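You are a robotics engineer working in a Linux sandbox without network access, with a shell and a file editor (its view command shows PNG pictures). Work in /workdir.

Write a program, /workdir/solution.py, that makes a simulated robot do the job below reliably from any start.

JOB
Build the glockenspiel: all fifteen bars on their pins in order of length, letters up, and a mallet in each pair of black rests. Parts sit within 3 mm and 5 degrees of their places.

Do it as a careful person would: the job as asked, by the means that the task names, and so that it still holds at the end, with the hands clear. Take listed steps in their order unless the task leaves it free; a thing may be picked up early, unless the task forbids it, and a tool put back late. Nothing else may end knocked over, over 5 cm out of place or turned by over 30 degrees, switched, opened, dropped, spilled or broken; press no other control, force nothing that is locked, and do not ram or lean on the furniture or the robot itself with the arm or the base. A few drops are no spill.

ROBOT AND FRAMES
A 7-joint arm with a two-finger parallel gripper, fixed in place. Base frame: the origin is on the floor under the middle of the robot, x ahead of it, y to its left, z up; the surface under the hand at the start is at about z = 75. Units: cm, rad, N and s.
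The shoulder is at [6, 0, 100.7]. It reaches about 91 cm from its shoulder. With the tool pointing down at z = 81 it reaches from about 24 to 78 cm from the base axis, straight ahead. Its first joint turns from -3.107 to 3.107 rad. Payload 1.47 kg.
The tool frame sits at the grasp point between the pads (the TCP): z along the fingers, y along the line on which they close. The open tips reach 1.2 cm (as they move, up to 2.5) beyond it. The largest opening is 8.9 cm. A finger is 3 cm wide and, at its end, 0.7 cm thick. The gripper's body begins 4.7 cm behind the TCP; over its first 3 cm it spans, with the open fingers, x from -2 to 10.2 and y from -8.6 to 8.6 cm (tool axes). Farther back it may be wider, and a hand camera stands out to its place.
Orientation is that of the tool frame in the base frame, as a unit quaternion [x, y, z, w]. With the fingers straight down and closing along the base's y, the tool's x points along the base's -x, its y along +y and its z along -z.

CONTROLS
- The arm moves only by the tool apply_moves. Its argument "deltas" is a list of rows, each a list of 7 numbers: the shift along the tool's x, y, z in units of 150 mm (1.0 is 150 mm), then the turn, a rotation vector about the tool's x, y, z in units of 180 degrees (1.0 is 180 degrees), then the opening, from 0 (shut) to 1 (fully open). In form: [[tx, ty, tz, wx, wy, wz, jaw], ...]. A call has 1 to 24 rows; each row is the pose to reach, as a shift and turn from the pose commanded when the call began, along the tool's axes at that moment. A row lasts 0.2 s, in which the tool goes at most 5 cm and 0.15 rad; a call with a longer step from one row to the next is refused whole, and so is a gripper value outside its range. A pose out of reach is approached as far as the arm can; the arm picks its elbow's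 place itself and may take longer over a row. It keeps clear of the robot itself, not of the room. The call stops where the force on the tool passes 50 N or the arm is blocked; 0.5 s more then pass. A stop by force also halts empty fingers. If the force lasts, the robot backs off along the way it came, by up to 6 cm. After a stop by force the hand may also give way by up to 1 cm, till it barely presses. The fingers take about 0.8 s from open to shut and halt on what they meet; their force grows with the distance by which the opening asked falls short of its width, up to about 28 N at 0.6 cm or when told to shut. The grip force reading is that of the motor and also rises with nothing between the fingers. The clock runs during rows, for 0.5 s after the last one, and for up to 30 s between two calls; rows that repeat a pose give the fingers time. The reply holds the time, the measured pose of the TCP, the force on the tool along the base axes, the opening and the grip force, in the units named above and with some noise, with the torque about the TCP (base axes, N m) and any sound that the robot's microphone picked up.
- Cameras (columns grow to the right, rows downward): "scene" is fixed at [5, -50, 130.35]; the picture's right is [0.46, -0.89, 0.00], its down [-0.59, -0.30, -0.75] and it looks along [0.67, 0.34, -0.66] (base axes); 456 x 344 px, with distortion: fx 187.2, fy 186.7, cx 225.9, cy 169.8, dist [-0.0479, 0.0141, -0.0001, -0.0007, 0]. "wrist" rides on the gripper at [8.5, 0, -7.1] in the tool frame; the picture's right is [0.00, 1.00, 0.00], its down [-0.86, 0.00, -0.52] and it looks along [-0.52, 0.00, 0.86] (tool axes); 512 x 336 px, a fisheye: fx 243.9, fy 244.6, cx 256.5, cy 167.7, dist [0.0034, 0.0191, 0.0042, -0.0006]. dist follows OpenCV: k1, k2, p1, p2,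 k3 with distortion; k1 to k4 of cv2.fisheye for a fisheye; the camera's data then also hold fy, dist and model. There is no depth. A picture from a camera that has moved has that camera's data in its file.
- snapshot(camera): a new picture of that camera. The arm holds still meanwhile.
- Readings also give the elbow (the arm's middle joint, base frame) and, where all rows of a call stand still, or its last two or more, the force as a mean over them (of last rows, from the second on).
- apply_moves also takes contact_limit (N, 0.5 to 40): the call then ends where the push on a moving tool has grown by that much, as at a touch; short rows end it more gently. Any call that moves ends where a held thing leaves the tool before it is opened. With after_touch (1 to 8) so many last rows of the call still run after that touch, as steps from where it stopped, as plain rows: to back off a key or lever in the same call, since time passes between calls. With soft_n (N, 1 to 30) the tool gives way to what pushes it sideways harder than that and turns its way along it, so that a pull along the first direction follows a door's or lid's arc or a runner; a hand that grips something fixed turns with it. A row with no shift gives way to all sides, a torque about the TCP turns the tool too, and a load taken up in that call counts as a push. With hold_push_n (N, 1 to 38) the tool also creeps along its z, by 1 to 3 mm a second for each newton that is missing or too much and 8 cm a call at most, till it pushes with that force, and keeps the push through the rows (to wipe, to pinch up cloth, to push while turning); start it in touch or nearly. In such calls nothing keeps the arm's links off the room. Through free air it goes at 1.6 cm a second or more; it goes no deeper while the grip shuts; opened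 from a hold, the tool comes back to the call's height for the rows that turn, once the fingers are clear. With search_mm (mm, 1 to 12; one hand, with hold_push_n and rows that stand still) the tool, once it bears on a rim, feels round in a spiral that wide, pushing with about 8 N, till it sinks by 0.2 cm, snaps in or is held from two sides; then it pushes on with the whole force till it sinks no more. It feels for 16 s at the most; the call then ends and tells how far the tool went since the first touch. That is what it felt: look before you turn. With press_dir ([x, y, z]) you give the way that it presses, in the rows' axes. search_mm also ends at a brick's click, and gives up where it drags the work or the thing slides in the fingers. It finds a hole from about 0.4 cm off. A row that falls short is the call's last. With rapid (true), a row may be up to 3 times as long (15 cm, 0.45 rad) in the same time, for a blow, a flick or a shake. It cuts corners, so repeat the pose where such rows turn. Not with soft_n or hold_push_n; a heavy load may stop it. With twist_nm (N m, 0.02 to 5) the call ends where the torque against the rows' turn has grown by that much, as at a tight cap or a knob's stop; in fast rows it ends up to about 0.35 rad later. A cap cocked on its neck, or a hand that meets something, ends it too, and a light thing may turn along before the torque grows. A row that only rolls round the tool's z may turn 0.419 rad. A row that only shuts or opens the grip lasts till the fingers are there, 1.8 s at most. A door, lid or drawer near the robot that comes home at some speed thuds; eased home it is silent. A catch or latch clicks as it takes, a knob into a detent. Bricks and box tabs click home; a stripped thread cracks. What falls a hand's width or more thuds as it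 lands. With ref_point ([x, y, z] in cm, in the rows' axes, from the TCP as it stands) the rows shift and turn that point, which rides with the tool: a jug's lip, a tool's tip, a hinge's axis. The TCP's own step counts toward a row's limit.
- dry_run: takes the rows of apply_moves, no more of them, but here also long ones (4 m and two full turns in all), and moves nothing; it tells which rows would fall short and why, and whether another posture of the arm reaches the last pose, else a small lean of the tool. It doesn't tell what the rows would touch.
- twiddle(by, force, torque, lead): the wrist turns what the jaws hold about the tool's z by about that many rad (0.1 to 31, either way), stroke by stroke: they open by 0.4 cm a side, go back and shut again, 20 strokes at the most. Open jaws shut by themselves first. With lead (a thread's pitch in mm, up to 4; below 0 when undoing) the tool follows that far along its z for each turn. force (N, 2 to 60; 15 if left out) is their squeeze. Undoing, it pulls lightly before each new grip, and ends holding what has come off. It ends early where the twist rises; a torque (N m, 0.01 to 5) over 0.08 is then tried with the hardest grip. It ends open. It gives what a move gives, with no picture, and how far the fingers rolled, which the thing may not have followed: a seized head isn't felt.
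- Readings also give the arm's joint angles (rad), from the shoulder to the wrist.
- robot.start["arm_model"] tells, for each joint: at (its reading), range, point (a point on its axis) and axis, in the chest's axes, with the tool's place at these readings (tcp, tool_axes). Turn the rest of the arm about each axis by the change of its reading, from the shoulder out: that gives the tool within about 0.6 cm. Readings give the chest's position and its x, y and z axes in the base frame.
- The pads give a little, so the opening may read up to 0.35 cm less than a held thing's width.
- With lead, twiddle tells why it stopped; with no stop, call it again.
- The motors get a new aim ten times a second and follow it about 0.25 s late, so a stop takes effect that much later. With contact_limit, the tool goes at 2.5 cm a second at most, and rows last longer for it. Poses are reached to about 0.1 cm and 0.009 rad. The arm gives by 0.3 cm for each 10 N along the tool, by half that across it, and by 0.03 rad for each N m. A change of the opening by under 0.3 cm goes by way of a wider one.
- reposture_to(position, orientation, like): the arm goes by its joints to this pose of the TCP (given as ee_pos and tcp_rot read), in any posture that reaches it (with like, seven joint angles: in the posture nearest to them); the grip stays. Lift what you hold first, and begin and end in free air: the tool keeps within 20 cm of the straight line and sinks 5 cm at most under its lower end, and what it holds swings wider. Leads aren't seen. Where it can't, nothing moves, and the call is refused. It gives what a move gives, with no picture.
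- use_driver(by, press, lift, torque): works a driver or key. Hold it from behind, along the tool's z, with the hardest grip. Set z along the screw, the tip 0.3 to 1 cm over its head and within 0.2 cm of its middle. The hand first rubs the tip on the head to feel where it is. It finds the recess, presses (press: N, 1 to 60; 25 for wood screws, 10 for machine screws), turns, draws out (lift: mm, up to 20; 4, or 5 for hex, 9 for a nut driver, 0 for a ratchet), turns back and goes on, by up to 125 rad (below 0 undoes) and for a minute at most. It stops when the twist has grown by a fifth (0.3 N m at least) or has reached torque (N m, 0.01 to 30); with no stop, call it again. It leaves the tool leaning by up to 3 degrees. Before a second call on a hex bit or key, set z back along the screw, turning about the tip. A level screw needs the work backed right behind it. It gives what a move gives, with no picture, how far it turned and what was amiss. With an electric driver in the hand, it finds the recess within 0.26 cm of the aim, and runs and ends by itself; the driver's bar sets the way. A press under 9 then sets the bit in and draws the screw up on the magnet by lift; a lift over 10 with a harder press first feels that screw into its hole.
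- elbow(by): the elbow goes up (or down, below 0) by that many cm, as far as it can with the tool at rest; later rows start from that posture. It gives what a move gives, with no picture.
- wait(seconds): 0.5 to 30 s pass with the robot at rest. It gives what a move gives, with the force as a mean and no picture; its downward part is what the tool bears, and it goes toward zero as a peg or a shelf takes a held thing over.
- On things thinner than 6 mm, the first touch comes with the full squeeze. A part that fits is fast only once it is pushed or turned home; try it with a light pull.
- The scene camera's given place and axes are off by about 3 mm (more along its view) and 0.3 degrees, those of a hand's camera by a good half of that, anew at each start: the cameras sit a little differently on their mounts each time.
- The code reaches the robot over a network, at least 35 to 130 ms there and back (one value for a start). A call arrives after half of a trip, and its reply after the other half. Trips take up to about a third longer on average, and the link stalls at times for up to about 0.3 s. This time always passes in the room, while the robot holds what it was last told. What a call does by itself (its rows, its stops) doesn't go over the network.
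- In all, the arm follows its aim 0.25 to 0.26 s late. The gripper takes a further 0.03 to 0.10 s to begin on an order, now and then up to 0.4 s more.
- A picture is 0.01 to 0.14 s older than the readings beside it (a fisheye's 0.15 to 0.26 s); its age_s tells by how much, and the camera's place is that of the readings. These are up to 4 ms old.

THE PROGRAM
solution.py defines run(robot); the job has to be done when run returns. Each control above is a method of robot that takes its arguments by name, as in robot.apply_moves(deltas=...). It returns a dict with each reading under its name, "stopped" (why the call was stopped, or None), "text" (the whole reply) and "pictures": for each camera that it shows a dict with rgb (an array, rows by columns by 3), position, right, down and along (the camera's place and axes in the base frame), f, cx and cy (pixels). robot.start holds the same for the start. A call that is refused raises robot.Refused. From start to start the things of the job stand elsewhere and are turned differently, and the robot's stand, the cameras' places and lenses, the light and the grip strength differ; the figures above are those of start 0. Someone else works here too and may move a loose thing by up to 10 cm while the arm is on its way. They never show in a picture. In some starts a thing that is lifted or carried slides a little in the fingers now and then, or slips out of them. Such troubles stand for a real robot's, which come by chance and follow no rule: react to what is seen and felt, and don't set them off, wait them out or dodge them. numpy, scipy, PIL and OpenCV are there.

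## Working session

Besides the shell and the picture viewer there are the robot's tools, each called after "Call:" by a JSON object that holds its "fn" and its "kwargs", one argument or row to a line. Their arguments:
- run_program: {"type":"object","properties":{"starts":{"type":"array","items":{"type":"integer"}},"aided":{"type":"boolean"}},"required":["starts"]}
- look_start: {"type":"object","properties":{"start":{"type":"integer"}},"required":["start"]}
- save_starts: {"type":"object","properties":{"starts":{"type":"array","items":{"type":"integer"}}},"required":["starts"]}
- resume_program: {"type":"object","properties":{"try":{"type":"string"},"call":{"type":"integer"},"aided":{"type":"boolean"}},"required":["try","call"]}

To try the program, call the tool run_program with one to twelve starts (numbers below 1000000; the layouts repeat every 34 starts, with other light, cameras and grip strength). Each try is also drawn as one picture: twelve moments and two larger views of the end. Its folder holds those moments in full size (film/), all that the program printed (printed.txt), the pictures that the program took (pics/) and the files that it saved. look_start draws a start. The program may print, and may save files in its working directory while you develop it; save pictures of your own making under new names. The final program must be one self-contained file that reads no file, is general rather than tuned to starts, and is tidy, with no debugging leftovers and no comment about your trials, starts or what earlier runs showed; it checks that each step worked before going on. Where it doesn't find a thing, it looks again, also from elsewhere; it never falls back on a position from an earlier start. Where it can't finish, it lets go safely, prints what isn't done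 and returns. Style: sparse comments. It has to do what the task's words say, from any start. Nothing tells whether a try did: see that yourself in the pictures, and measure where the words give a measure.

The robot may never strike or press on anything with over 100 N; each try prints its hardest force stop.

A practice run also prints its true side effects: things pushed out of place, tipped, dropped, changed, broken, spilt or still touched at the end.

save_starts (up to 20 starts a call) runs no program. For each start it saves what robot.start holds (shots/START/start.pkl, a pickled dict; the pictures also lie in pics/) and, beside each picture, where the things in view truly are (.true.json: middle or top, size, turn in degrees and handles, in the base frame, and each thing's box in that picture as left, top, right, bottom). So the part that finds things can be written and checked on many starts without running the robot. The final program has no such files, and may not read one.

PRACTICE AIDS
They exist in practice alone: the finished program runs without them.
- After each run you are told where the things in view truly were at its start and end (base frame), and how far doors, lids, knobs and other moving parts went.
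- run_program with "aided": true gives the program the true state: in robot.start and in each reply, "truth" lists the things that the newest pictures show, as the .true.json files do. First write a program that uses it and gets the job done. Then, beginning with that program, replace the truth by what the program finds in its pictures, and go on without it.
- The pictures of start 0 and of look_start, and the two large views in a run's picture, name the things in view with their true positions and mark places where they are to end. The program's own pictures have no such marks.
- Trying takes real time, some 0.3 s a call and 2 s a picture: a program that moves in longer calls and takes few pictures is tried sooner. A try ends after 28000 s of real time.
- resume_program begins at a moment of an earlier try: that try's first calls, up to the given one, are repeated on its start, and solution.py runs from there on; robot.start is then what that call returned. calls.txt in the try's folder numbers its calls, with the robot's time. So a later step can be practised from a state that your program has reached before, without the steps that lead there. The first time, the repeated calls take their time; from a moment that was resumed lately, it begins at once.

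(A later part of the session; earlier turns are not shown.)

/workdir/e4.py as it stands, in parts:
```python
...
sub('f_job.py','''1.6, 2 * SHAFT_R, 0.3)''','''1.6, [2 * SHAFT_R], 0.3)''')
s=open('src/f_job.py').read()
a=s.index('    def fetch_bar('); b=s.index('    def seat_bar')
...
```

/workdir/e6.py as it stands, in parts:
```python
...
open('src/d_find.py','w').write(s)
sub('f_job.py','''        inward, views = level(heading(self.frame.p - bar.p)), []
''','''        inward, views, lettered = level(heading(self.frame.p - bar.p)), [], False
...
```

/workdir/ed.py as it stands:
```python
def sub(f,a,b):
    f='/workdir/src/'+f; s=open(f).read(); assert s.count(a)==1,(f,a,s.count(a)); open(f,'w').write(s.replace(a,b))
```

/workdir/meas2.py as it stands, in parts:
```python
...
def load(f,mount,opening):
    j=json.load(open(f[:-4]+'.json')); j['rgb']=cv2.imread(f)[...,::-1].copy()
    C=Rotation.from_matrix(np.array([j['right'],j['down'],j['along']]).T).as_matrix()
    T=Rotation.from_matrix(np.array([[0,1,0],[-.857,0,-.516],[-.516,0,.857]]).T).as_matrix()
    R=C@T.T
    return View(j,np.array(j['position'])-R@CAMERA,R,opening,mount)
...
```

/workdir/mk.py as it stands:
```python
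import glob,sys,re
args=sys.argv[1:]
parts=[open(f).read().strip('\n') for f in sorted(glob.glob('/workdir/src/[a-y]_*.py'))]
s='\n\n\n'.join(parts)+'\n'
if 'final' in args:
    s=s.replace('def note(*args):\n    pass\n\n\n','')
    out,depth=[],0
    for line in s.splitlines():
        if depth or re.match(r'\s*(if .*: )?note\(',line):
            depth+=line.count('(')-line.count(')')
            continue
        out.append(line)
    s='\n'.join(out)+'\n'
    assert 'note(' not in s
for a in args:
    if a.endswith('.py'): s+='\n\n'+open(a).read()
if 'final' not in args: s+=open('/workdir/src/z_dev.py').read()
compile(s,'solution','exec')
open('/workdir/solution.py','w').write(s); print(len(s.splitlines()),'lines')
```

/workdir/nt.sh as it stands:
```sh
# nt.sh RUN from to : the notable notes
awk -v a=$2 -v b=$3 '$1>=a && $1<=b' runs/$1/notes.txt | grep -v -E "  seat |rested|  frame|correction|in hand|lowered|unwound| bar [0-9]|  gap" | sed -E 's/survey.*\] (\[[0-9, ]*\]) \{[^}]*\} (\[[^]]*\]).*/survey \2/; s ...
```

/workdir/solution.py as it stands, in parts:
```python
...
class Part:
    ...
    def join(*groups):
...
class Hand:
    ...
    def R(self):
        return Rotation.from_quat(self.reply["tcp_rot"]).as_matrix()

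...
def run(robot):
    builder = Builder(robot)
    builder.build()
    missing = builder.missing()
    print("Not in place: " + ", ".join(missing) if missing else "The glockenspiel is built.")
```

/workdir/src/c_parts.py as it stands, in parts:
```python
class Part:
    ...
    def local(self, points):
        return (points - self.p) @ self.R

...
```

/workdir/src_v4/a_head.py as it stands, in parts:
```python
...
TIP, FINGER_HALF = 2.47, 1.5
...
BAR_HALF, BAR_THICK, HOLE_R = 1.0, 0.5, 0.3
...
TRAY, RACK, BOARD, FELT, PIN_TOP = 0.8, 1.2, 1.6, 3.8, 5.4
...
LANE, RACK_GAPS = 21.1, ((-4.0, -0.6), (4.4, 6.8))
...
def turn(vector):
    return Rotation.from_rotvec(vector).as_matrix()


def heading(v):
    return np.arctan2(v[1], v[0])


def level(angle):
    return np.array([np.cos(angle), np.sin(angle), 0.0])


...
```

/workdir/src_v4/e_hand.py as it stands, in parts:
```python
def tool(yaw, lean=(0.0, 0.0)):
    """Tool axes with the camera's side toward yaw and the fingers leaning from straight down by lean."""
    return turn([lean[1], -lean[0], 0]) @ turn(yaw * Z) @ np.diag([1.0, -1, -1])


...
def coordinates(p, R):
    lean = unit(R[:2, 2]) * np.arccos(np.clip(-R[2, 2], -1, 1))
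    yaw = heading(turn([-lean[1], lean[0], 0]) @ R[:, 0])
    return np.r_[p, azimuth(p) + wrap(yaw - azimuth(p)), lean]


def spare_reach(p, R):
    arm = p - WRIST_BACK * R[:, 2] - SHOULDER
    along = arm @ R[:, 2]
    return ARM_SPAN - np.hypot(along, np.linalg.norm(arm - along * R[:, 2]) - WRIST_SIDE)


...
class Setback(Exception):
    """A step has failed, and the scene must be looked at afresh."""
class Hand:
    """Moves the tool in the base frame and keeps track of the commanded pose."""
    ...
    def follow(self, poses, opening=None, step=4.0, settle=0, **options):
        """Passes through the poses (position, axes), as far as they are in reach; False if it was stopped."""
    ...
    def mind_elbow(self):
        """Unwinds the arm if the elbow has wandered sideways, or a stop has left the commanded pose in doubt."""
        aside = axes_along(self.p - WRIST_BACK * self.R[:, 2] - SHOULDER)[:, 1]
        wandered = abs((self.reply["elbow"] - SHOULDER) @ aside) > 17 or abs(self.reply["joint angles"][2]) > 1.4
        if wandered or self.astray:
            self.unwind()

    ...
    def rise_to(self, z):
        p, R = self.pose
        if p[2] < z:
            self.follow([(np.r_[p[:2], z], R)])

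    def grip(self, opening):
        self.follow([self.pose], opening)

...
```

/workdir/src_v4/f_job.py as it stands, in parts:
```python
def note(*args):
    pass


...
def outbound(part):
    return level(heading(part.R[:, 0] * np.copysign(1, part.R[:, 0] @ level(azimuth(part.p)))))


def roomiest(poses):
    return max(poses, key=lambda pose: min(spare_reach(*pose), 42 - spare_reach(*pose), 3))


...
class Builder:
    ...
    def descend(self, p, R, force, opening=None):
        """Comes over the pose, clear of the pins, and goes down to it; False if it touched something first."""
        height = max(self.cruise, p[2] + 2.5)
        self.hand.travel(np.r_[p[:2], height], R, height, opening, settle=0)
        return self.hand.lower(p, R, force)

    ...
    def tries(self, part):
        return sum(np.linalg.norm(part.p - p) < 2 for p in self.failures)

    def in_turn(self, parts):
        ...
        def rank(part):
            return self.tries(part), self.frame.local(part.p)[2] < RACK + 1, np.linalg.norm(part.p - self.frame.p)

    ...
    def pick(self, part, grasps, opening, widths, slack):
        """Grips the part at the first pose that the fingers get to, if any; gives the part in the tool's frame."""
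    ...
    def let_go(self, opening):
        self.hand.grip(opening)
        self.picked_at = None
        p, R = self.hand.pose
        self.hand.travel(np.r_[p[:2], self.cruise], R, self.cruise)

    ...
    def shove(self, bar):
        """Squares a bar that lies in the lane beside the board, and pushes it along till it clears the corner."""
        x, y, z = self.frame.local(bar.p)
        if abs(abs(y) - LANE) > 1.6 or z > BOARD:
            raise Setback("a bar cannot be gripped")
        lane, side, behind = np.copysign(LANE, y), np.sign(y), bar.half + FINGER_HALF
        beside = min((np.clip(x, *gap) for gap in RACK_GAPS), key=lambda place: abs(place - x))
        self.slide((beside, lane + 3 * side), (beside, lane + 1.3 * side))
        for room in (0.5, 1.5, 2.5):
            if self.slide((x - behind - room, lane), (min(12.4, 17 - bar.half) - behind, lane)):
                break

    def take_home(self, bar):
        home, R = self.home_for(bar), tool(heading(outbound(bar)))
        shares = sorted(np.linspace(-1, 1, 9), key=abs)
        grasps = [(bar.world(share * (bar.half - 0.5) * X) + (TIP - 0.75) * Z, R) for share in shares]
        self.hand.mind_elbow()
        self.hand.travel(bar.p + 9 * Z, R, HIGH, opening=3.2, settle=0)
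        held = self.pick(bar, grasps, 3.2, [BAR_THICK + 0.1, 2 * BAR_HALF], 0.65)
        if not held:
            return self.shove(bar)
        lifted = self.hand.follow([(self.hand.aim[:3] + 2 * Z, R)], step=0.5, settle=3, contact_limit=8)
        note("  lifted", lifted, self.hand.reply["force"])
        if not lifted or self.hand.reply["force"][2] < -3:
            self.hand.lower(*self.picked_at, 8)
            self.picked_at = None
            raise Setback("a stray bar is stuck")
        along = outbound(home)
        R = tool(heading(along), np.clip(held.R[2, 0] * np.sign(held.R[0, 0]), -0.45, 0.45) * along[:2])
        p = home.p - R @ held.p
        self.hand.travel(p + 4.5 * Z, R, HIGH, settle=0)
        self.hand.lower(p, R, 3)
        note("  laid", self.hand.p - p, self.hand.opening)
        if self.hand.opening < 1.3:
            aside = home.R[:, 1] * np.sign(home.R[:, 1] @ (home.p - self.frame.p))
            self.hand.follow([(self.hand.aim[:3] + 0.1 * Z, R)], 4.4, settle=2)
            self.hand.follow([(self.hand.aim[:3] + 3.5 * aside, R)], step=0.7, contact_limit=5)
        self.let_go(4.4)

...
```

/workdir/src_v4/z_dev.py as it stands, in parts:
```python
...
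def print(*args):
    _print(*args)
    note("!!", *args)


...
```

```bash
cd /workdir && python - <<'EOF'
import glob,cv2,numpy as np
def im(s,n):
    a=cv2.imread(f'/workdir/runs/033_start{s}/pics/{n:03d}_wrist.png')[:,56:456]; a=np.uint8(np.clip(a*(70/a.mean()),0,255)); a=cv2.resize(a,None,fx=.95,fy=.95)
    cv2.putText(a,f'{s}:{n}',(5,22),0,.7,(255,255,255),2); return a
L=[(70,227),(70,231),(70,236),(70,240),(70,295),(70,303),(70,331),(70,339),(64,208),(64,221),(72,208),(72,221)]
I=[im(*a) for a in L]
cv2.imwrite('v/o.png',np.vstack([np.hstack(I[i:i+4]) for i in range(0,12,4)]))
EOF
```

```text
(no output)
```

View /workdir/v/o.png

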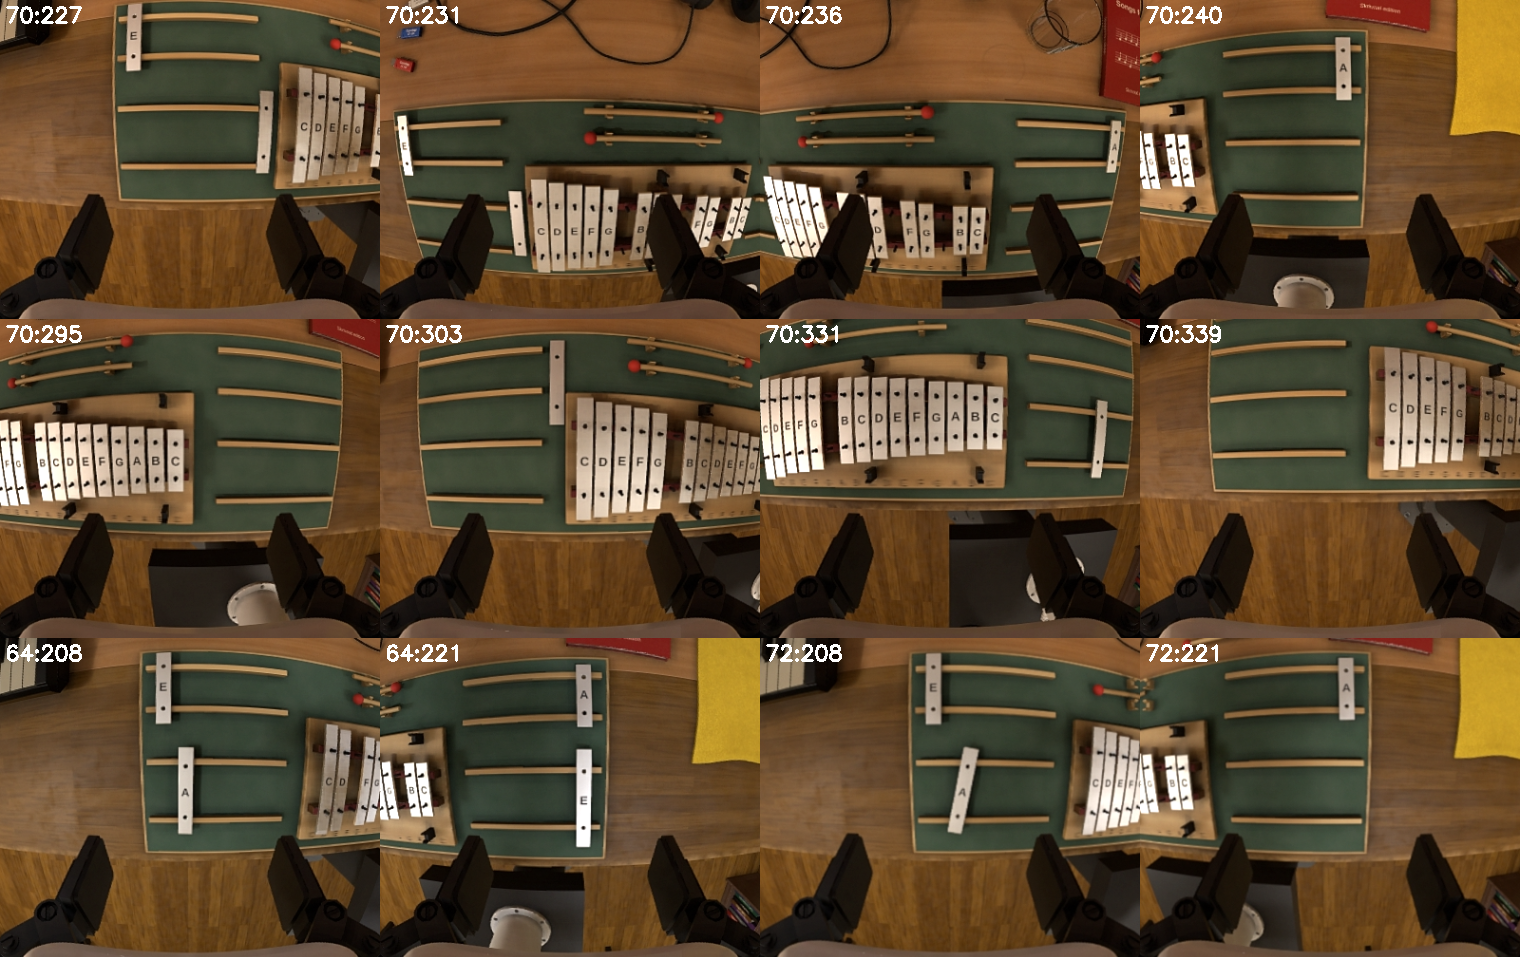

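```bash
cd /workdir && python - <<'EOF'
import glob,re,pickle,numpy as np,os
from scipy.spatial.transform import Rotation
tot=0
for d in sorted(glob.glob('runs/0[12][0-9]_start*')+glob.glob('runs/032_start*')):
    if not os.path.exists(d+'/notes.txt'): continue
    src=open(d+'/solution.py').read()
    if src.count('def run(')>2 or 'random' in src: continue
    N=open(d+'/notes.txt').read().splitlines(); tot+=1
    idx=[i for i,l in enumerate(N) if 'left the tool' in l and '!!' in l]
    if not idx: continue
    L=pickle.load(open(d+'/log.pkl','rb'))
    for i in idx:
        k=int(N[i].split()[0])
        b=[l for l in N[:i] if re.match(r'\s*\d+ (bar \d|mallet )',l)]
        g=[l for l in N[:i] if 'gripped' in l]
        kg=int(g[-1].split()[0]); r=L[kg][2]; R=Rotation.from_quat(r['tcp_rot']).as_matrix()
        print(d[5:],'grip#',len(g),' '.join(b[-1].split()[1:3]),'t',round(r['t']),'pos',np.round(r['ee_pos']),'pitch',round(np.arccos(-R[2,2]),2),'F',r['finger_force'],re.search(r'row \d+',N[i]).group(0),'of',len(L[k][1].get('deltas',[])),'at',np.round(L[k][2]['ee_pos']))
print(tot)
EOF
```

```text
011_start5 grip# 17 mallet [58.18 t 340 pos [56. 16. 78.] pitch 0.0 F 27.2 row 4 of 8 at [56. 16. 86.]
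012_start36 grip# 1 bar 0.00 t 57 pos [34.  8. 79.] pitch nan F 27.6 row 7 of 16 at [35. 20. 86.]
012_start41 grip# 9 bar 6.00 t 194 pos [34. -7. 79.] pitch 0.0 F 27.5 row 7 of 15 at [35.  6. 85.]
013_start39 grip# 3 bar 14.00 t 98 pos [49. -2. 79.] pitch 0.0 F 27.6 row 9 of 9 at [36.  6. 85.]
013_start40 grip# 10 bar 8.00 t 213 pos [49. -7. 79.] pitch 0.0 F 28.0 row 8 of 14 at [43.  7. 86.]
013_start50 grip# 6 bar 7.00 t 138 pos [39. 58. 79.] pitch 0.0 F 28.0 row 7 of 13 at [41. 45. 86.]
014_start42 grip# 5 bar 4.00 t 126 pos [ 44. -12.  79.] pitch 0.0 F 26.7 row 8 of 15 at [45.  3. 86.]
020_start0 grip# 21 bar 0.00 t 738 pos [44. -7. 79.] pitch 0.0 F 27.7 row 7 of 16 at [45.  7. 86.]
020_start0 grip# 25 bar 1.00 t 947 pos [44. 53. 79.] pitch 0.0 F 27.4 row 7 of 11 at [46. 42. 86.]
032_start59 grip# 12 bar 5.00 t 296 pos [34. 67. 79.] pitch 0.12 F 27.7 row 7 of 14 at [35. 54. 86.]
032_start61 grip# 15 bar 12.00 t 355 pos [ 49. -12.  79.] pitch 0.01 F 28.2 row 13 of 13 at [36. 16. 85.]
39<stdin>:17: RuntimeWarning: invalid value encountered in arccos
```

```bash
cd /workdir && cat x3.py; cat > x8.py <<'EOF'
_seat, _fetch_mallet, _init = Builder.seat_bar, Builder.fetch_mallet, Builder.__init__


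def _off(part, rng, size, spin):
    shift = rng.uniform(0.25, 1) * size * level(rng.uniform(0, 6.3))
    note("!! belief", type(part).__name__, shift)
    return type(part)(part.p + shift, turn(rng.uniform(-spin, spin) * Z) @ part.R, part.note)


def __init__(self, robot):
    _init(self, robot)
    self.rng = np.random.default_rng(int(np.asarray(robot.start["pictures"]["wrist"]["rgb"]).sum()))
    self.count = self.mcount = 0


def seat_bar(self, held):
    self.count += 1
    if self.count in (1, 9):
        self.frame = _off(self.frame, self.rng, 10, 0.3 * self.rng.integers(2))
    _seat(self, held)
    if self.count in (4, 12) and len(self.bars) > 1:
        self.bars[1] = _off(self.bars[1], self.rng, 10, 0.3)


def fetch_mallet(self, mallet):
    self.mcount += 1
    return _fetch_mallet(self, _off(mallet, self.rng, 10, 0.2) if self.mcount == 1 else mallet)


Builder.__init__, Builder.seat_bar, Builder.fetch_mallet = __init__, seat_bar, fetch_mallet
EOF
python mk.py x8.py
```

```text
_align = Builder.align
_state = {"n": 0, "rng": None, "dropped": set()}


def _dropping_align(self, held, target, freedom):
    if _state["rng"] is None:
        _state["rng"] = np.random.default_rng(int(abs(self.hand.mount[0]) * 1e6))
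        _state["which"] = set(_state["rng"].choice(15, 4, replace=False)) | {"m"}
    key = "m" if isinstance(held, Mallet) else held.note
    if key in _state["which"] and key not in _state["dropped"]:
        _state["dropped"].add(key)
        f = _state["rng"].uniform(0.15, 1.0)
        p, R = tool_for(held, target())
        a, b = self.hand.aim.copy(), coordinates(p, R)
        q = a + f * (b - a)
        q[2] = self.height_for(self.hand.p)
        self.hand.travel(q[:3], tool(q[3], q[4:]), q[2], settle=0)
        note("!! DROP", key, f, self.frame.local(q[:3]))
        self.hand.grip(4)
        self.picked_at = None
        raise Setback("dropped on purpose")
    return _align(self, held, target, freedom)


Builder.align = _dropping_align
1394 lines
```

Call:
{"fn": "run_program", "kwargs": {
  "starts": [0,1,2,4]
}}

```text
start 0: the program ran to its end; ended at 590 s after 389 calls; force stops 0; side effects: none; picture: runs/034_start0/film.png
truly, at the start (base frame, cm): glockenspiel frame middle [45.8, 18.0, 78.5], turned -90.0 degrees; chime bar middle [44.1, -7.0, 77.2], turned -93.0 degrees; chime bar middle [44.1, 53.2, 77.2], turned -88.0 degrees; chime bar middle [44.1, -22.3, 77.2], turned -90.0 degrees; chime bar middle [44.1, 43.0, 77.2], turned -92.0 degrees; chime bar middle [44.1, -12.1, 77.2], turned -87.0 degrees; chime bar middle [44.1, 58.3, 77.2], turned -89.0 degrees; chime bar middle [44.1, -17.2, 77.2], turned -91.0 degrees; chime bar middle [44.1, 48.1, 77.2], turned -93.0 degrees; chime bar middle [58.6, -17.2, 77.2], turned -88.0 degrees; chime bar middle [58.6, 58.3, 77.2], turned -90.0 degrees; chime bar middle [58.6, -12.1, 77.2], turned -92.0 degrees; chime bar middle [58.6, 43.0, 77.2], turned -87.0 degrees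; chime bar middle [58.6, -22.3, 77.2], turned -89.0 degrees; chime bar middle [58.6, 53.2, 77.2], turned -91.0 degrees; chime bar middle [58.6, -7.0, 77.2], turned -93.0 degrees
truly, at the end (base frame, cm): glockenspiel frame middle [45.8, 18.0, 78.5], turned -90.0 degrees; chime bar middle [46.3, 35.1, 79.8], turned -90.0 degrees; chime bar middle [46.3, 32.7, 79.8], turned -89.0 degrees; chime bar middle [46.4, 30.2, 79.8], turned -90.0 degrees; chime bar middle [46.4, 27.8, 79.8], turned -90.0 degrees; chime bar middle [46.4, 25.3, 79.8], turned -90.0 degrees; chime bar middle [46.4, 22.9, 79.8], turned -90.0 degrees; chime bar middle [46.3, 20.4, 79.8], turned -90.0 degrees; chime bar middle [46.4, 18.0, 79.8], turned -90.0 degrees; chime bar middle [46.4, 15.5, 79.8], turned -90.0 degrees; chime bar middle [46.4, 13.1, 79.8], turned -90.0 degrees; chime bar middle [46.4, 10.6, 79.8], turned -90.0 degrees; chime bar middle [46.4, 8.2, 79.8], turned -90.0 degrees; chime bar middle [46.4, 5.7, 79.8], turned -91.0 degrees; chime bar middle [46.4, 3.3, 79.8], turned -91.0 degrees; chime bar middle [46.4, 0.8, 79.8], turned -90.0 degrees
Setback: the frame is not where it was
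Setback: a bar is not where it was
Setback: stopped in row 8: the held thing left the tool; the commanded pose is now the measured one
Setback: the frame is not where it was
Setback: a bar is not where it was
Setback: a mallet is not where it was
The glockenspiel is built.

start 1: the program ran to its end; ended at 541 s after 353 calls; force stops 0; side effects: none; picture: runs/034_start1/film.png
truly, at the start (base frame, cm): glockenspiel frame middle [41.8, 29.8, 78.5], turned -45.0 degrees; chime bar middle [58.2, 10.9, 77.2], turned -48.0 degrees; chime bar middle [15.7, 53.5, 77.2], turned -43.0 degrees; chime bar middle [69.0, 0.0, 77.2], turned -45.0 degrees; chime bar middle [22.9, 46.3, 77.2], turned -47.0 degrees; chime bar middle [61.8, 7.2, 77.2], turned -42.0 degrees; chime bar middle [12.1, 57.1, 77.2], turned -44.0 degrees; chime bar middle [65.4, 3.6, 77.2], turned -46.0 degrees; chime bar middle [19.3, 49.9, 77.2], turned -48.0 degrees; chime bar middle [75.7, 13.9, 77.2], turned -43.0 degrees; chime bar middle [22.4, 67.3, 77.2], turned -45.0 degrees; chime bar middle [72.1, 17.5, 77.2], turned -47.0 degrees; chime bar middle [33.2, 56.5, 77.2], turned -42.0 degrees; chime bar middle [79.3, 10.3, 77.2], turned -44.0 degrees; chime bar middle [26.0, 63.7, 77.2], turned -46.0 degrees; chime bar middle [68.5, 21.1, 77.2], turned -48.0 degrees
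truly, at the end (base frame, cm): glockenspiel frame middle [41.8, 29.8, 78.5], turned -45.0 degrees; chime bar middle [30.1, 42.3, 79.8], turned -45.0 degrees; chime bar middle [31.8, 40.6, 79.8], turned -45.0 degrees; chime bar middle [33.5, 38.8, 79.8], turned -45.0 degrees; chime bar middle [35.3, 37.0, 79.8], turned -45.0 degrees; chime bar middle [37.0, 35.4, 79.8], turned -46.0 degrees; chime bar middle [38.7, 33.6, 79.8], turned -45.0 degrees; chime bar middle [40.5, 31.9, 79.8], turned -45.0 degrees; chime bar middle [42.2, 30.1, 79.8], turned -45.0 degrees; chime bar middle [43.9, 28.4, 79.8], turned -45.0 degrees; chime bar middle [45.6, 26.7, 79.8], turned -45.0 degrees; chime bar middle [47.4, 25.0, 79.8], turned -46.0 degrees; chime bar middle [49.1, 23.2, 79.8], turned -46.0 degrees; chime bar middle [50.9, 21.5, 79.8], turned -45.0 degrees; chime bar middle [52.6, 19.8, 79.8], turned -46.0 degrees; chime bar middle [54.2, 18.0, 79.8], turned -45.0 degrees
Setback: the frame is not where it was
Setback: a bar is not where it was
Setback: the frame is not where it was
Setback: a bar is not where it was
Setback: a mallet is not where it was
The glockenspiel is built.

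start 2: the program ran to its end; ended at 1562 s after 909 calls; force stops 0; side effects: none; picture: runs/034_start2/film.png
truly, at the start (base frame, cm): glockenspiel frame middle [35.8, 33.0, 78.5], turned -90.0 degrees; chime bar middle [34.1, 8.0, 77.2], turned -93.0 degrees; chime bar middle [34.1, 68.2, 77.2], turned -88.0 degrees; chime bar middle [34.1, -7.3, 77.2], turned -90.0 degrees; chime bar middle [34.1, 58.0, 77.2], turned -92.0 degrees; chime bar middle [34.1, 2.9, 77.2], turned -87.0 degrees; chime bar middle [34.1, 73.3, 77.2], turned -89.0 degrees; chime bar middle [34.1, -2.2, 77.2], turned -91.0 degrees; chime bar middle [34.1, 63.1, 77.2], turned -93.0 degrees; chime bar middle [48.6, -2.2, 77.2], turned -88.0 degrees; chime bar middle [48.6, 73.3, 77.2], turned -90.0 degrees; chime bar middle [48.6, 2.9, 77.2], turned -92.0 degrees; chime bar middle [48.6, 58.0, 77.2], turned -87.0 degrees; chime bar middle [48.6, -7.3, 77.2], turned -89.0 degrees; chime bar middle [48.6, 68.2, 77.2], turned -91.0 degrees; chime bar middle [48.6, 8.0, 77.2], turned -93.0 degrees
truly, at the end (base frame, cm): glockenspiel frame middle [35.8, 33.0, 78.5], turned -90.0 degrees; chime bar middle [36.4, 50.1, 79.8], turned -90.0 degrees; chime bar middle [34.3, 65.0, 77.2], turned -90.0 degrees; chime bar middle [36.4, 45.3, 79.8], turned -90.0 degrees; chime bar middle [36.3, 42.8, 79.8], turned -90.0 degrees; chime bar middle [36.4, 40.3, 79.8], turned -90.0 degrees; chime bar middle [34.2, 67.0, 77.2], turned -90.0 degrees; chime bar middle [36.4, 35.4, 79.8], turned -90.0 degrees; chime bar middle [36.4, 33.0, 79.8], turned -90.0 degrees; chime bar middle [36.4, 30.6, 79.8], turned -90.0 degrees; chime bar middle [36.3, 28.1, 79.8], turned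 -90.0 degrees; chime bar middle [36.3, 25.7, 79.8], turned -90.0 degrees; chime bar middle [36.4, 23.2, 79.8], turned -90.0 degrees; chime bar middle [36.3, 20.8, 79.8], turned -89.0 degrees; chime bar middle [36.3, 18.3, 79.8], turned -90.0 degrees; chime bar middle [36.4, 15.8, 79.8], turned -90.0 degrees
Setback: the frame is not where it was
Setback: a bar is not where it was
Setback: the frame is not where it was
Setback: a bar cannot be gripped
Setback: a bar cannot be gripped
Setback: a bar is not where it was
Setback: a bar cannot be gripped
Setback: a bar cannot be gripped
Setback: a bar cannot be gripped
Setback: the grip missed
Setback: a bar cannot be gripped
Setback: a bar cannot be gripped
Setback: a bar cannot be gripped
Setback: a bar cannot be gripped
Setback: a mallet is not where it was
Setback: a bar cannot be gripped
Setback: a bar cannot be gripped
Setback: a bar cannot be gripped
Setback: the grip missed
Setback: a bar cannot be gripped
Setback: a bar cannot be gripped
Setback: the grip missed
Setback: a bar cannot be gripped
Setback: a bar cannot be gripped
Not in place: the 15.1 cm bar D, the 12.3 cm bar A

start 4: the program ran to its end; ended at 589 s after 376 calls; force stops 0; side effects: none; picture: runs/034_start4/film.png
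truly, at the start (base frame, cm): glockenspiel frame middle [35.8, 18.0, 78.5], turned -90.0 degrees; chime bar middle [34.1, -7.0, 77.2], turned -93.0 degrees; chime bar middle [34.1, 53.2, 77.2], turned -88.0 degrees; chime bar middle [34.1, -22.3, 77.2], turned -90.0 degrees; chime bar middle [34.1, 43.0, 77.2], turned -92.0 degrees; chime bar middle [34.1, -12.1, 77.2], turned -87.0 degrees; chime bar middle [34.1, 58.3, 77.2], turned -89.0 degrees; chime bar middle [34.1, -17.2, 77.2], turned -91.0 degrees; chime bar middle [34.1, 48.1, 77.2], turned -93.0 degrees; chime bar middle [48.6, -17.2, 77.2], turned -88.0 degrees; chime bar middle [48.6, 58.3, 77.2], turned -90.0 degrees; chime bar middle [48.6, -12.1, 77.2], turned -92.0 degrees; chime bar middle [48.6, 43.0, 77.2], turned -87.0 degrees; chime bar middle [48.6, -22.3, 77.2], turned -89.0 degrees; chime bar middle [48.6, 53.2, 77.2], turned -91.0 degrees; chime bar middle [48.6, -7.0, 77.2], turned -93.0 degrees
truly, at the end (base frame, cm): glockenspiel frame middle [35.8, 18.0, 78.5], turned -90.0 degrees; chime bar middle [36.3, 35.1, 79.8], turned -90.0 degrees; chime bar middle [36.3, 32.8, 79.8], turned -90.0 degrees; chime bar middle [36.4, 30.2, 79.8], turned -90.0 degrees; chime bar middle [36.4, 27.8, 79.8], turned -90.0 degrees; chime bar middle [36.3, 25.3, 79.8], turned -90.0 degrees; chime bar middle [36.4, 22.9, 79.8], turned -90.0 degrees; chime bar middle [36.4, 20.5, 79.8], turned -90.0 degrees; chime bar middle [36.3, 18.0, 79.8], turned -90.0 degrees; chime bar middle [36.4, 15.6, 79.8], turned -90.0 degrees; chime bar middle [36.4, 13.2, 79.8], turned -90.0 degrees; chime bar middle [36.4, 10.7, 79.8], turned -90.0 degrees; chime bar middle [36.3, 8.3, 79.8], turned -90.0 degrees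; chime bar middle [36.4, 5.8, 79.8], turned -89.0 degrees; chime bar middle [36.3, 3.3, 79.8], turned -91.0 degrees; chime bar middle [36.4, 0.9, 79.8], turned -90.0 degrees
Setback: the frame is not where it was
Setback: a bar is not where it was
Setback: the frame is not where it was
Setback: a bar is not where it was
Setback: a mallet is not where it was
The glockenspiel is built.
```

```bash
cd /workdir && grep -n "!!" runs/034_start2/notes.txt | head -14 | cut -c1-120; ./nt.sh 034_start2 215 420 150 | grep -v -E "read|inspect" | head -70
```

```text
12:  35 !! belief Frame [ 0.79 -4.62  0.  ]
15:  37 !! Setback: the frame is not where it was
48:  89 !! belief Bar [3.84 0.17 0.  ]
50:  91 !! Setback: a bar is not where it was
104: 165 !! belief Frame [2.59 3.31 0.  ]
107: 167 !! Setback: the frame is not where it was
155: 234 !! Setback: a bar cannot be gripped
180: 266 !! Setback: a bar cannot be gripped
205: 295 !! belief Bar [ 6.09 -7.27  0.  ]
207: 298 !! Setback: a bar is not where it was
262: 365 !! Setback: a bar cannot be gripped
289: 396 !! Setback: a bar cannot be gripped
317: 426 !! Setback: a bar cannot be gripped
340: 449 !! Setback: the grip missed
 221 drawn True 6.50 [34.22 68.16 79.95 1.59 -0.01 0.5 ] [34.21 68.19 79.99] None
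 226 touched [ 0.02 -0.01 0.82] [0.3, 0.3, 0.8]
 228 touched [-0.01 0.05 0.83] [0.0, -0.3, 0.2]
 230 touched [ 0.01 -0.03 0.82] [0.0, -0.1, 0.1]
 232 touched [0.02 0. 0.82] [0.5, 0.1, 1.1]
 234 touched [ 0.08 -0.01 0.82] [-0.8, 0.3, 0.6]
 234 !! Setback: a bar cannot be gripped
 252 survey [ 1.01 1.93 8.92 11.9 3.01 5.06]
 258 touched [-0. 0.03 0.68] [-1.0, -1.7, 0.3]
 260 touched [0.06 0.08 0.68] [0.3, 0.1, 0.0]
 262 touched [ 0.04 -0.01 0.69] [0.5, 0.2, -0.5]
 264 touched [0.06 0.03 0.65] [0.3, 0.1, 0.5]
 266 touched [0.01 0.05 0.69] [0.8, -1.5, 1.5]
 266 !! Setback: a bar cannot be gripped
 284 survey [ 1.93 11.89 8.74 0.44 2.99 0.98 5.01]
 289 gripped 1.99 [-0. 0. 0.03]
 295 !! belief Bar [ 6.09 -7.27 0. ]
 298 !! Setback: a bar is not where it was
 314 survey [11.9 8.89 2.98 0.96 4.9 ]
 319 gripped 1.97 [ 0.02 -0.02 0.04]
 330 drawn True 13.50 [48.62 61.14 79.93 1.57 0. 0.5 ] [48.71 61.14 80.02] None
 336 gripped 2.02 [0.01 0.04 0.11]
 347 gripped 2.00 [ 0. -0.01 0.02]
 357 touched [0.04 0.08 0.74] [0.3, 0.3, 2.3]
 359 touched [0.04 0.05 0.72] [0.0, -0.5, 1.2]
 361 touched [0.04 0.14 0.71] [0.6, -0.6, 1.0]
 363 touched [0.04 0.09 0.69] [-0.2, -0.6, 0.0]
 365 touched [0.1 0.05 0.71] [-0.4, 0.7, 0.1]
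 365 !! Setback: a bar cannot be gripped
 383 strays [(([-2.1 , 31.78, 1.79]), 15.075862644843788, ([ 0. , -0.03, 1. ]))]
 383 survey [5.04]
 388 touched [0.06 0.06 0.66] [-0.6, -0.3, 0.8]
 390 touched [0.05 0.03 0.69] [0.0, 0.2, 1.7]
 392 touched [0.04 0.07 0.67] [-0.1, 0.5, 0.3]
 394 touched [0.04 0.07 0.69] [0.2, 0.5, 1.1]
 396 touched [-0.02 0.04 0.65] [-0.3, -0.4, 0.8]
 396 !! Setback: a bar cannot be gripped
 414 survey [4.98 0.95]
 418 touched [0.03 0.04 0.85] [-0.9, -0.6, 0.6]
 420 touched [-0.07 0.02 0.87] [-0.5, 0.1, 0.6]
```

```bash
cd /workdir && cat x7.py && python - <<'EOF'
from ed import sub
sub('f_job.py','''def roomiest(poses):
    return max(poses, key=lambda pose: min(spare_reach(*pose), 42 - spare_reach(*pose), 3))
''','''def arm_room(pose):
    """How far the pose is from being too far or too near for the arm."""
    return min(spare_reach(*pose), 42 - spare_reach(*pose), 3)


def roomiest(poses):
    return max(poses, key=arm_room)
''')
sub('f_job.py','return self.tries(part), self.frame.local(part.p)[2] < RACK + 1, np.linalg.norm(part.p - self.frame.p)',
 'return self.tries(part) // 2, self.frame.local(part.p)[2] < RACK + 1, np.linalg.norm(part.p - self.frame.p)')
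sub('f_job.py','''        x, y, z = self.frame.local(bar.p)
        if abs(abs(y) - LANE) > 1.6 or z > BOARD:
            raise Setback("a bar cannot be gripped")
        lane,''','''        x, y, _ = self.frame.local(bar.p)
        lane,''')
sub('f_job.py','''    def take_home(self, bar):
''','''    def separate(self, pair):
        """Staggers the ends of two bars that lie side by side, and slides one away by the end that sticks out."""
        def beyond(bar, distance):
            return bar.p + (bar.half + FINGER_HALF + distance) * way + (TIP - BAR_THICK + 0.05) * Z

        along = outbound(pair[0])
        R = tool(heading(along))
        way = max((-along, along), key=lambda w: min(arm_room((b.p + (b.half + 2) * w + 2 * Z, R)) for b in pair))
        inner, outer = sorted(pair, key=lambda bar: bar.p @ way + bar.half)
        aside = R[:, 1] * np.sign(R[:, 1] @ (outer.p - inner.p))
        start, end = beyond(inner, 0.5) - 0.6 * aside, beyond(outer, -0.9)
        stroke = (start - end) @ way + 0.35
        note("  separating", way, stroke, spare_reach(start, R), spare_reach(end, R))
        if min(spare_reach(start, R), spare_reach(end, R)) < 0.3:
            raise Setback("two bars lie too close, out of reach")
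        if stroke > 0.5 and self.descend(start, R, 4, opening=0.1):
            self.hand.follow([(start - stroke * way, R)], step=0.3, contact_limit=6)
            self.hand.follow([(self.hand.aim[:3] + 0.3 * way, R)])
        if not self.pick(outer, [(end, R)], 3.2, [2 * BAR_HALF], 0.2):
            raise Setback("two bars cannot be parted")
        self.hand.follow([(self.hand.aim[:3] + 2.2 * aside + 0.1 * Z, R)], step=0.5, contact_limit=6)
        self.let_go(3.2)

    def make_room(self, bar):
        _, y, z = self.frame.local(bar.p)
        if abs(abs(y) - LANE) < 1.6 and z < BOARD:
            return self.shove(bar)
        for other in self.bars + self.strays:
            x, y, z = np.abs(bar.local(other.p))
            if x < bar.half + other.half and 1.6 < y < 3.8 and z < 0.7:
                return self.separate((bar, other))
        raise Setback("a bar cannot be gripped")

    def take_home(self, bar):
''')
s=open('src/f_job.py').read()
assert s.count('''        if not held:
            return self.shove(bar)''')==2
s=s.replace('''        if not held:
            return self.shove(bar)''','''        if not held:
            return self.make_room(bar)''')
s=s.replace('''        if not held:
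            raise Setback("a bar cannot be gripped")''','''        if not held:
            return self.make_room(bar)''')
open('src/f_job.py','w').write(s)
EOF
grep -n "frame \[" runs/034_start2/notes.txt | head -2; sed -n '234,236p' runs/034_start2/calls.txt
```

```text
def _known_frame(self):
    x = 46.3 if self.hand.p[0] > 45 else 36.3
    self.frame = Frame((x, 18.0, 75.83), np.eye(3))
    self.hand.mind_elbow()
    self.calibrate()
    self.located = True
    self.homes = {n: Bar(self.frame.world(np.array([-2.2, y, 1.7])), self.frame.R, n) for n, y in ((0, -25), (3, 25))}


Builder.locate_frame = _known_frame
2:  16 frame [36.35 32.98 75.78] [-0.04  0.04  0.18 -0.    0.    0.  ] [0.95 0.98]
14:  37   frame [-0.14 -0.09  0.  ] [0.33 0.1 ]
234 394.6 s apply_moves
235 395.5 s apply_moves
236 397.1 s apply_moves
```

```bash
cd /workdir && cat > x9.py <<'EOF'
_place = Builder.place_loose_parts


def place_loose_parts(self, desperate):
    if getattr(self, "done", False):
        return _place(self, desperate)
    self.done = True
    rng = np.random.default_rng(int(abs(self.hand.mount[0]) * 1e6))
    used = set()
    order = rng.permutation(len(self.bars))
    for i in order:
        a = self.bars[i]
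        for j in order:
            b = self.bars[j]
            x, y, z = a.local(b.p)
            if {i, j} & used or abs(x) > 3 or not 4 < abs(y) < 6:
                continue
            d = level(heading(a.R[:, 1] * np.sign(y)))
            R = tool(heading(outbound(a)))
            p = a.p - 2.55 * d + (TIP - 0.4) * Z
            q = p + (abs(y) - 1.5 + rng.uniform(-0.6, 0.4)) * d
            if min(spare_reach(p, R), spare_reach(q, R)) < 0.5:
                continue
            used |= {i, j}
            self.hand.mind_elbow()
            ok = self.descend(p, R, 4, opening=0.1) and self.hand.follow([(q, R)], step=0.5, contact_limit=8)
            note("!! PAIR", a.note, b.note, ok)
            self.hand.rise_to(self.cruise)


Builder.place_loose_parts = place_loose_parts
EOF
python mk.py x9.py
```

```text
1431 lines
```

Call:
{"fn": "run_program", "kwargs": {
  "starts": [0,1,2]
}}

```text
start 0: the program ran to its end; ended at 606 s after 361 calls; force stops 0; side effects: none; picture: runs/035_start0/film.png
truly, at the start (base frame, cm): glockenspiel frame middle [45.8, 18.0, 78.5], turned -90.0 degrees; chime bar middle [44.1, -7.0, 77.2], turned -93.0 degrees; chime bar middle [44.1, 53.2, 77.2], turned -88.0 degrees; chime bar middle [44.1, -22.3, 77.2], turned -90.0 degrees; chime bar middle [44.1, 43.0, 77.2], turned -92.0 degrees; chime bar middle [44.1, -12.1, 77.2], turned -87.0 degrees; chime bar middle [44.1, 58.3, 77.2], turned -89.0 degrees; chime bar middle [44.1, -17.2, 77.2], turned -91.0 degrees; chime bar middle [44.1, 48.1, 77.2], turned -93.0 degrees; chime bar middle [58.6, -17.2, 77.2], turned -88.0 degrees; chime bar middle [58.6, 58.3, 77.2], turned -90.0 degrees; chime bar middle [58.6, -12.1, 77.2], turned -92.0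 degrees; chime bar middle [58.6, 43.0, 77.2], turned -87.0 degrees; chime bar middle [58.6, -22.3, 77.2], turned -89.0 degrees; chime bar middle [58.6, 53.2, 77.2], turned -91.0 degrees; chime bar middle [58.6, -7.0, 77.2], turned -93.0 degrees
truly, at the end (base frame, cm): glockenspiel frame middle [45.8, 18.0, 78.5], turned -90.0 degrees; chime bar middle [46.3, 35.1, 79.8], turned -90.0 degrees; chime bar middle [46.3, 32.6, 79.8], turned -90.0 degrees; chime bar middle [46.4, 30.2, 79.8], turned -90.0 degrees; chime bar middle [46.3, 27.7, 79.8], turned -90.0 degrees; chime bar middle [46.3, 25.3, 79.8], turned -90.0 degrees; chime bar middle [46.4, 22.9, 79.8], turned -91.0 degrees; chime bar middle [46.4, 20.4, 79.8], turned -91.0 degrees; chime bar middle [46.4, 18.0, 79.8], turned -90.0 degrees; chime bar middle [46.3, 15.5, 79.8], turned -90.0 degrees; chime bar middle [46.3, 13.1, 79.8], turned -90.0 degrees; chime bar middle [46.4, 10.7, 79.8], turned -90.0 degrees; chime bar middle [46.4, 8.2, 79.8], turned -90.0 degrees; chime bar middle [46.4, 5.7, 79.8], turned -90.0 degrees; chime bar middle [46.3, 3.3, 79.8], turned -90.0 degrees; chime bar middle [46.4, 0.8, 79.8], turned -90.0 degrees
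Setback: a bar is not where it was
The glockenspiel is built.

start 1: the program ran to its end; ended at 781 s after 447 calls; force stops 0; side effects: none; picture: runs/035_start1/film.png
truly, at the start (base frame, cm): glockenspiel frame middle [41.8, 29.8, 78.5], turned -45.0 degrees; chime bar middle [58.2, 10.9, 77.2], turned -48.0 degrees; chime bar middle [15.7, 53.5, 77.2], turned -43.0 degrees; chime bar middle [69.0, 0.0, 77.2], turned -45.0 degrees; chime bar middle [22.9, 46.3, 77.2], turned -47.0 degrees; chime bar middle [61.8, 7.2, 77.2], turned -42.0 degrees; chime bar middle [12.1, 57.1, 77.2], turned -44.0 degrees; chime bar middle [65.4, 3.6, 77.2], turned -46.0 degrees; chime bar middle [19.3, 49.9, 77.2], turned -48.0 degrees; chime bar middle [75.7, 13.9, 77.2], turned -43.0 degrees; chime bar middle [22.4, 67.3, 77.2], turned -45.0 degrees; chime bar middle [72.1, 17.5, 77.2], turned -47.0 degrees; chime bar middle [33.2, 56.5, 77.2], turned -42.0 degrees; chime bar middle [79.3, 10.3, 77.2], turned -44.0 degrees; chime bar middle [26.0, 63.7, 77.2], turned -46.0 degrees; chime bar middle [68.5, 21.1, 77.2], turned -48.0 degrees
truly, at the end (base frame, cm): glockenspiel frame middle [41.8, 29.8, 78.5], turned -45.0 degrees; chime bar middle [30.1, 42.3, 79.8], turned -45.0 degrees; chime bar middle [31.8, 40.6, 79.8], turned -45.0 degrees; chime bar middle [33.6, 38.8, 79.8], turned -45.0 degrees; chime bar middle [35.2, 37.0, 79.8], turned -45.0 degrees; chime bar middle [37.0, 35.3, 79.8], turned -45.0 degrees; chime bar middle [38.7, 33.6, 79.8], turned -44.0 degrees; chime bar middle [40.5, 31.9, 79.8], turned -44.0 degrees; chime bar middle [42.1, 30.2, 79.8], turned -45.0 degrees; chime bar middle [43.9, 28.4, 79.8],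 turned -45.0 degrees; chime bar middle [45.6, 26.7, 79.8], turned -45.0 degrees; chime bar middle [47.4, 24.9, 79.8], turned -45.0 degrees; chime bar middle [49.1, 23.2, 79.8], turned -46.0 degrees; chime bar middle [50.8, 21.5, 79.8], turned -45.0 degrees; chime bar middle [52.6, 19.7, 79.8], turned -44.0 degrees; chime bar middle [54.3, 18.0, 79.8], turned -45.0 degrees
Setback: a bar is not where it was
Setback: a bar is not where it was
The glockenspiel is built.

start 2: the program ran to its end; ended at 687 s after 406 calls; force stops 0; side effects: none; picture: runs/035_start2/film.png
truly, at the start (base frame, cm): glockenspiel frame middle [35.8, 33.0, 78.5], turned -90.0 degrees; chime bar middle [34.1, 8.0, 77.2], turned -93.0 degrees; chime bar middle [34.1, 68.2, 77.2], turned -88.0 degrees; chime bar middle [34.1, -7.3, 77.2], turned -90.0 degrees; chime bar middle [34.1, 58.0, 77.2], turned -92.0 degrees; chime bar middle [34.1, 2.9, 77.2], turned -87.0 degrees; chime bar middle [34.1, 73.3, 77.2], turned -89.0 degrees; chime bar middle [34.1, -2.2, 77.2], turned -91.0 degrees; chime bar middle [34.1, 63.1, 77.2], turned -93.0 degrees; chime bar middle [48.6, -2.2, 77.2], turned -88.0 degrees; chime bar middle [48.6, 73.3, 77.2], turned -90.0 degrees; chime bar middle [48.6, 2.9, 77.2], turned -92.0 degrees; chime bar middle [48.6, 58.0, 77.2], turned -87.0 degrees; chime bar middle [48.6, -7.3, 77.2], turned -89.0 degrees; chime bar middle [48.6, 68.2, 77.2], turned -91.0 degrees; chime bar middle [48.6, 8.0, 77.2], turned -93.0 degrees
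truly, at the end (base frame, cm): glockenspiel frame middle [35.8, 33.0, 78.5], turned -90.0 degrees; chime bar middle [36.4, 50.1, 79.8], turned -90.0 degrees; chime bar middle [36.3, 47.7, 79.8], turned -90.0 degrees; chime bar middle [36.3, 45.2, 79.8], turned -90.0 degrees; chime bar middle [36.3, 42.7, 79.8], turned -90.0 degrees; chime bar middle [36.4, 40.3, 79.8], turned -90.0 degrees; chime bar middle [36.4, 38.0, 79.8], turned -90.0 degrees; chime bar middle [36.3, 35.5, 79.8], turned -90.0 degrees; chime bar middle [36.3, 32.9, 79.8], turned -90.0 degrees; chime bar middle [36.3, 30.5, 79.8], turned -90.0 degrees; chime bar middle [36.3, 28.1, 79.8], turned -90.0 degrees; chime bar middle [36.3, 25.7, 79.8], turned -90.0 degrees; chime bar middle [36.3, 23.2, 79.8], turned -90.0 degrees; chime bar middle [36.3, 20.7, 79.8], turned -91.0 degrees; chime bar middle [36.2, 18.3, 79.8], turned -90.0 degrees; chime bar middle [36.3, 15.8, 79.8], turned -90.0 degrees
Setback: a bar is not where it was
The glockenspiel is built.
```

```bash
cd /workdir && for s in 0 1 2; do echo == $s; ./nt.sh 035_start$s 0 999 110 | grep -E "!!|separ|survey|strays" | tr '\n' ';' | sed 's/ !!//g'; echo; done; grep -A3 separating runs/035_start1/notes.txt | grep -E "separ|gripped|touched" | cut -c1-100 | head -20
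```

```text
== 0
 30 survey [ 0.07 3.04 13.99 10.99 4.06 7.08 9.99 6.01 1.19 8.03 13.1 2.11 5.16 12. 9.16]; 33 PAIR 3.04 7.08 True; 37 PAIR 5.16 1.19 True; 41 PAIR 6.01 2.11 True; 45 PAIR 12.00 8.03 False; 52 PAIR 9.99 13.99 True; 56 PAIR 0.07 4.06 False; 74 survey [ 0.05 3.06 13.83 11.04 4.04 9.95 7.1 1.05 6.02 8.02 13.02 5.07 2.03 11.94 9.11]; 97 separating [-1. 0.03 -0. ] 0.61 14.66 17.39; 122 separating [-1. 0.05 -0. ] 1.17 25.29 24.14; 159 Setback: a bar is not where it was; 175 survey [ 3.03 13.9 7.07 10.01 1.12 6.04 7.99 13.07 2.07 5.03 12.06 9.12]; 361 survey []; 361 The glockenspiel is built.;
== 1
 30 survey [ 0.07 3.04 14.01 11.01 4.07 7.03 10.02 6.06 1.09 8. 13.13 2.15 5.06 11.96 9.13]; 33 PAIR 3.04 7.03 True; 37 PAIR 6.06 4.07 True; 41 PAIR 10.02 14.01 True; 45 PAIR 13.13 9.13 True; 49 PAIR 1.09 5.06 True; 53 PAIR 8.00 11.96 True; 68 survey [ 0.05 13.74 11.04 3.07 9.97 4.05 7.1 6.07 1.11 12.94 8.08 2.03 5.05 11.94 9. ]; 91 separating [-0.74 -0.67 -0. ] 1.06 12.21 10.26; 133 separating [-0.73 -0.68 -0. ] 0.70 26.59 28.03; 148 Setback: a bar is not where it was; 164 survey [ 3.08 14.02 4.07 7.11 10.03 6.16 1.09 13.06 8.01 2.09 5.13 11.99 9.2 ]; 248 separating [-0.69 -0.73 -0. ] 0.12 20.68 22.61; 269 separating [-0.72 -0.7 -0. ] 0.67 9.81 7.83; 294 separating [-0.68 -0.73 -0. ] 0.88 2.96 4.47; 342 Setback: a bar is not where it was; 358 survey [ 1.04 8.04 13.11 9.13]; 447 survey []; 447 The glockenspiel is built.;
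== 2
 30 survey [-0.03 3.02 10.89 13.76 6.94 3.96 9.83 1.03 5.87 12.89 7.93 4.96 1.93 8.92 11.94]; 33 PAIR 5.87 3.96 True; 37 PAIR 13.76 9.83 True; 41 PAIR 7.93 11.94 True; 45 PAIR 6.94 1.03 False; 63 survey [ 0.04 2.97 10.87 3.94 13.8 6.95 5.99 9.86 0.99 12.81 7.88 1.97 4.96 11.92 8.72 0.81]; 108 separating [1. 0.03 0. ] 0.94 36.33 36.85; 133 separating [-1. 0.06 -0. ] 0.97 35.11 35.09; 170 Setback: a bar is not where it was; 186 survey [ 3.97 13.87 9.86 1.05 12.91 7.89 1.97 5. 8.9 11.9 ]; 265 separating [-1. -0.03 -0. ] 0.95 35.20 35.21; 348 survey [7.91]; 406 survey []; 406 The glockenspiel is built.;
  91   separating [-0.74 -0.67 -0.  ] 1.06 12.21 10.26
  98   gripped 2.03 [-0.06  0.02  0.02]
 133   separating [-0.73 -0.68 -0.  ] 0.70 26.59 28.03
 140   gripped 2.00 [-0.04  0.12  0.08]
 248   separating [-0.69 -0.73 -0.  ] 0.12 20.68 22.61
 251   gripped 2.01 [ 0.07  0.09 -0.01]
 269   separating [-0.72 -0.7  -0.  ] 0.67 9.81 7.83
 276   gripped 1.99 [ 0.01  0.03 -0.03]
 294   separating [-0.68 -0.73 -0.  ] 0.88 2.96 4.47
 301   gripped 2.06 [-0.09  0.04 -0.02]
```

```bash
cd /workdir && cp -r src src_v5 && cat > x10.py <<'EOF'
_align, _call = Builder.align, Hand.call
_state = {"rng": None, "armed": False}


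def _dropping_align(self, held, target, freedom):
    if _state["rng"] is None:
        _state["rng"] = np.random.default_rng(int(abs(self.hand.mount[0]) * 1e6))
        _state["which"] = list(_state["rng"].choice(15, 3, replace=False)) + ["m0", "m1"]
    key = f"m{len(self.rested)}" if isinstance(held, Mallet) else held.note
    if key in _state["which"]:
        _state["which"].remove(key)
        _state["armed"] = key, self.frame
    return _align(self, held, target, freedom)


def _dropping_call(self, control, **arguments):
    if not _state["armed"] or control != "apply_moves":
        return _call(self, control, **arguments)
    (key, frame), _state["armed"] = _state["armed"], False
    rows = arguments["deltas"]
    k = int(_state["rng"].integers(1, len(rows) - 2))
    rows = [r[:6] + [r[6] if i < k else 0.45] for i, r in enumerate(rows)][:k + 5]
    _call(self, control, deltas=rows)
    self.aim, self.astray = coordinates(self.p, self.R), True
    note("!! DROP", key, k, len(arguments["deltas"]), frame.local(self.p))
    self.grip(0)
    raise Setback("dropped")


Builder.align, Hand.call = _dropping_align, _dropping_call
EOF
python mk.py x10.py
```

```text
1430 lines
```

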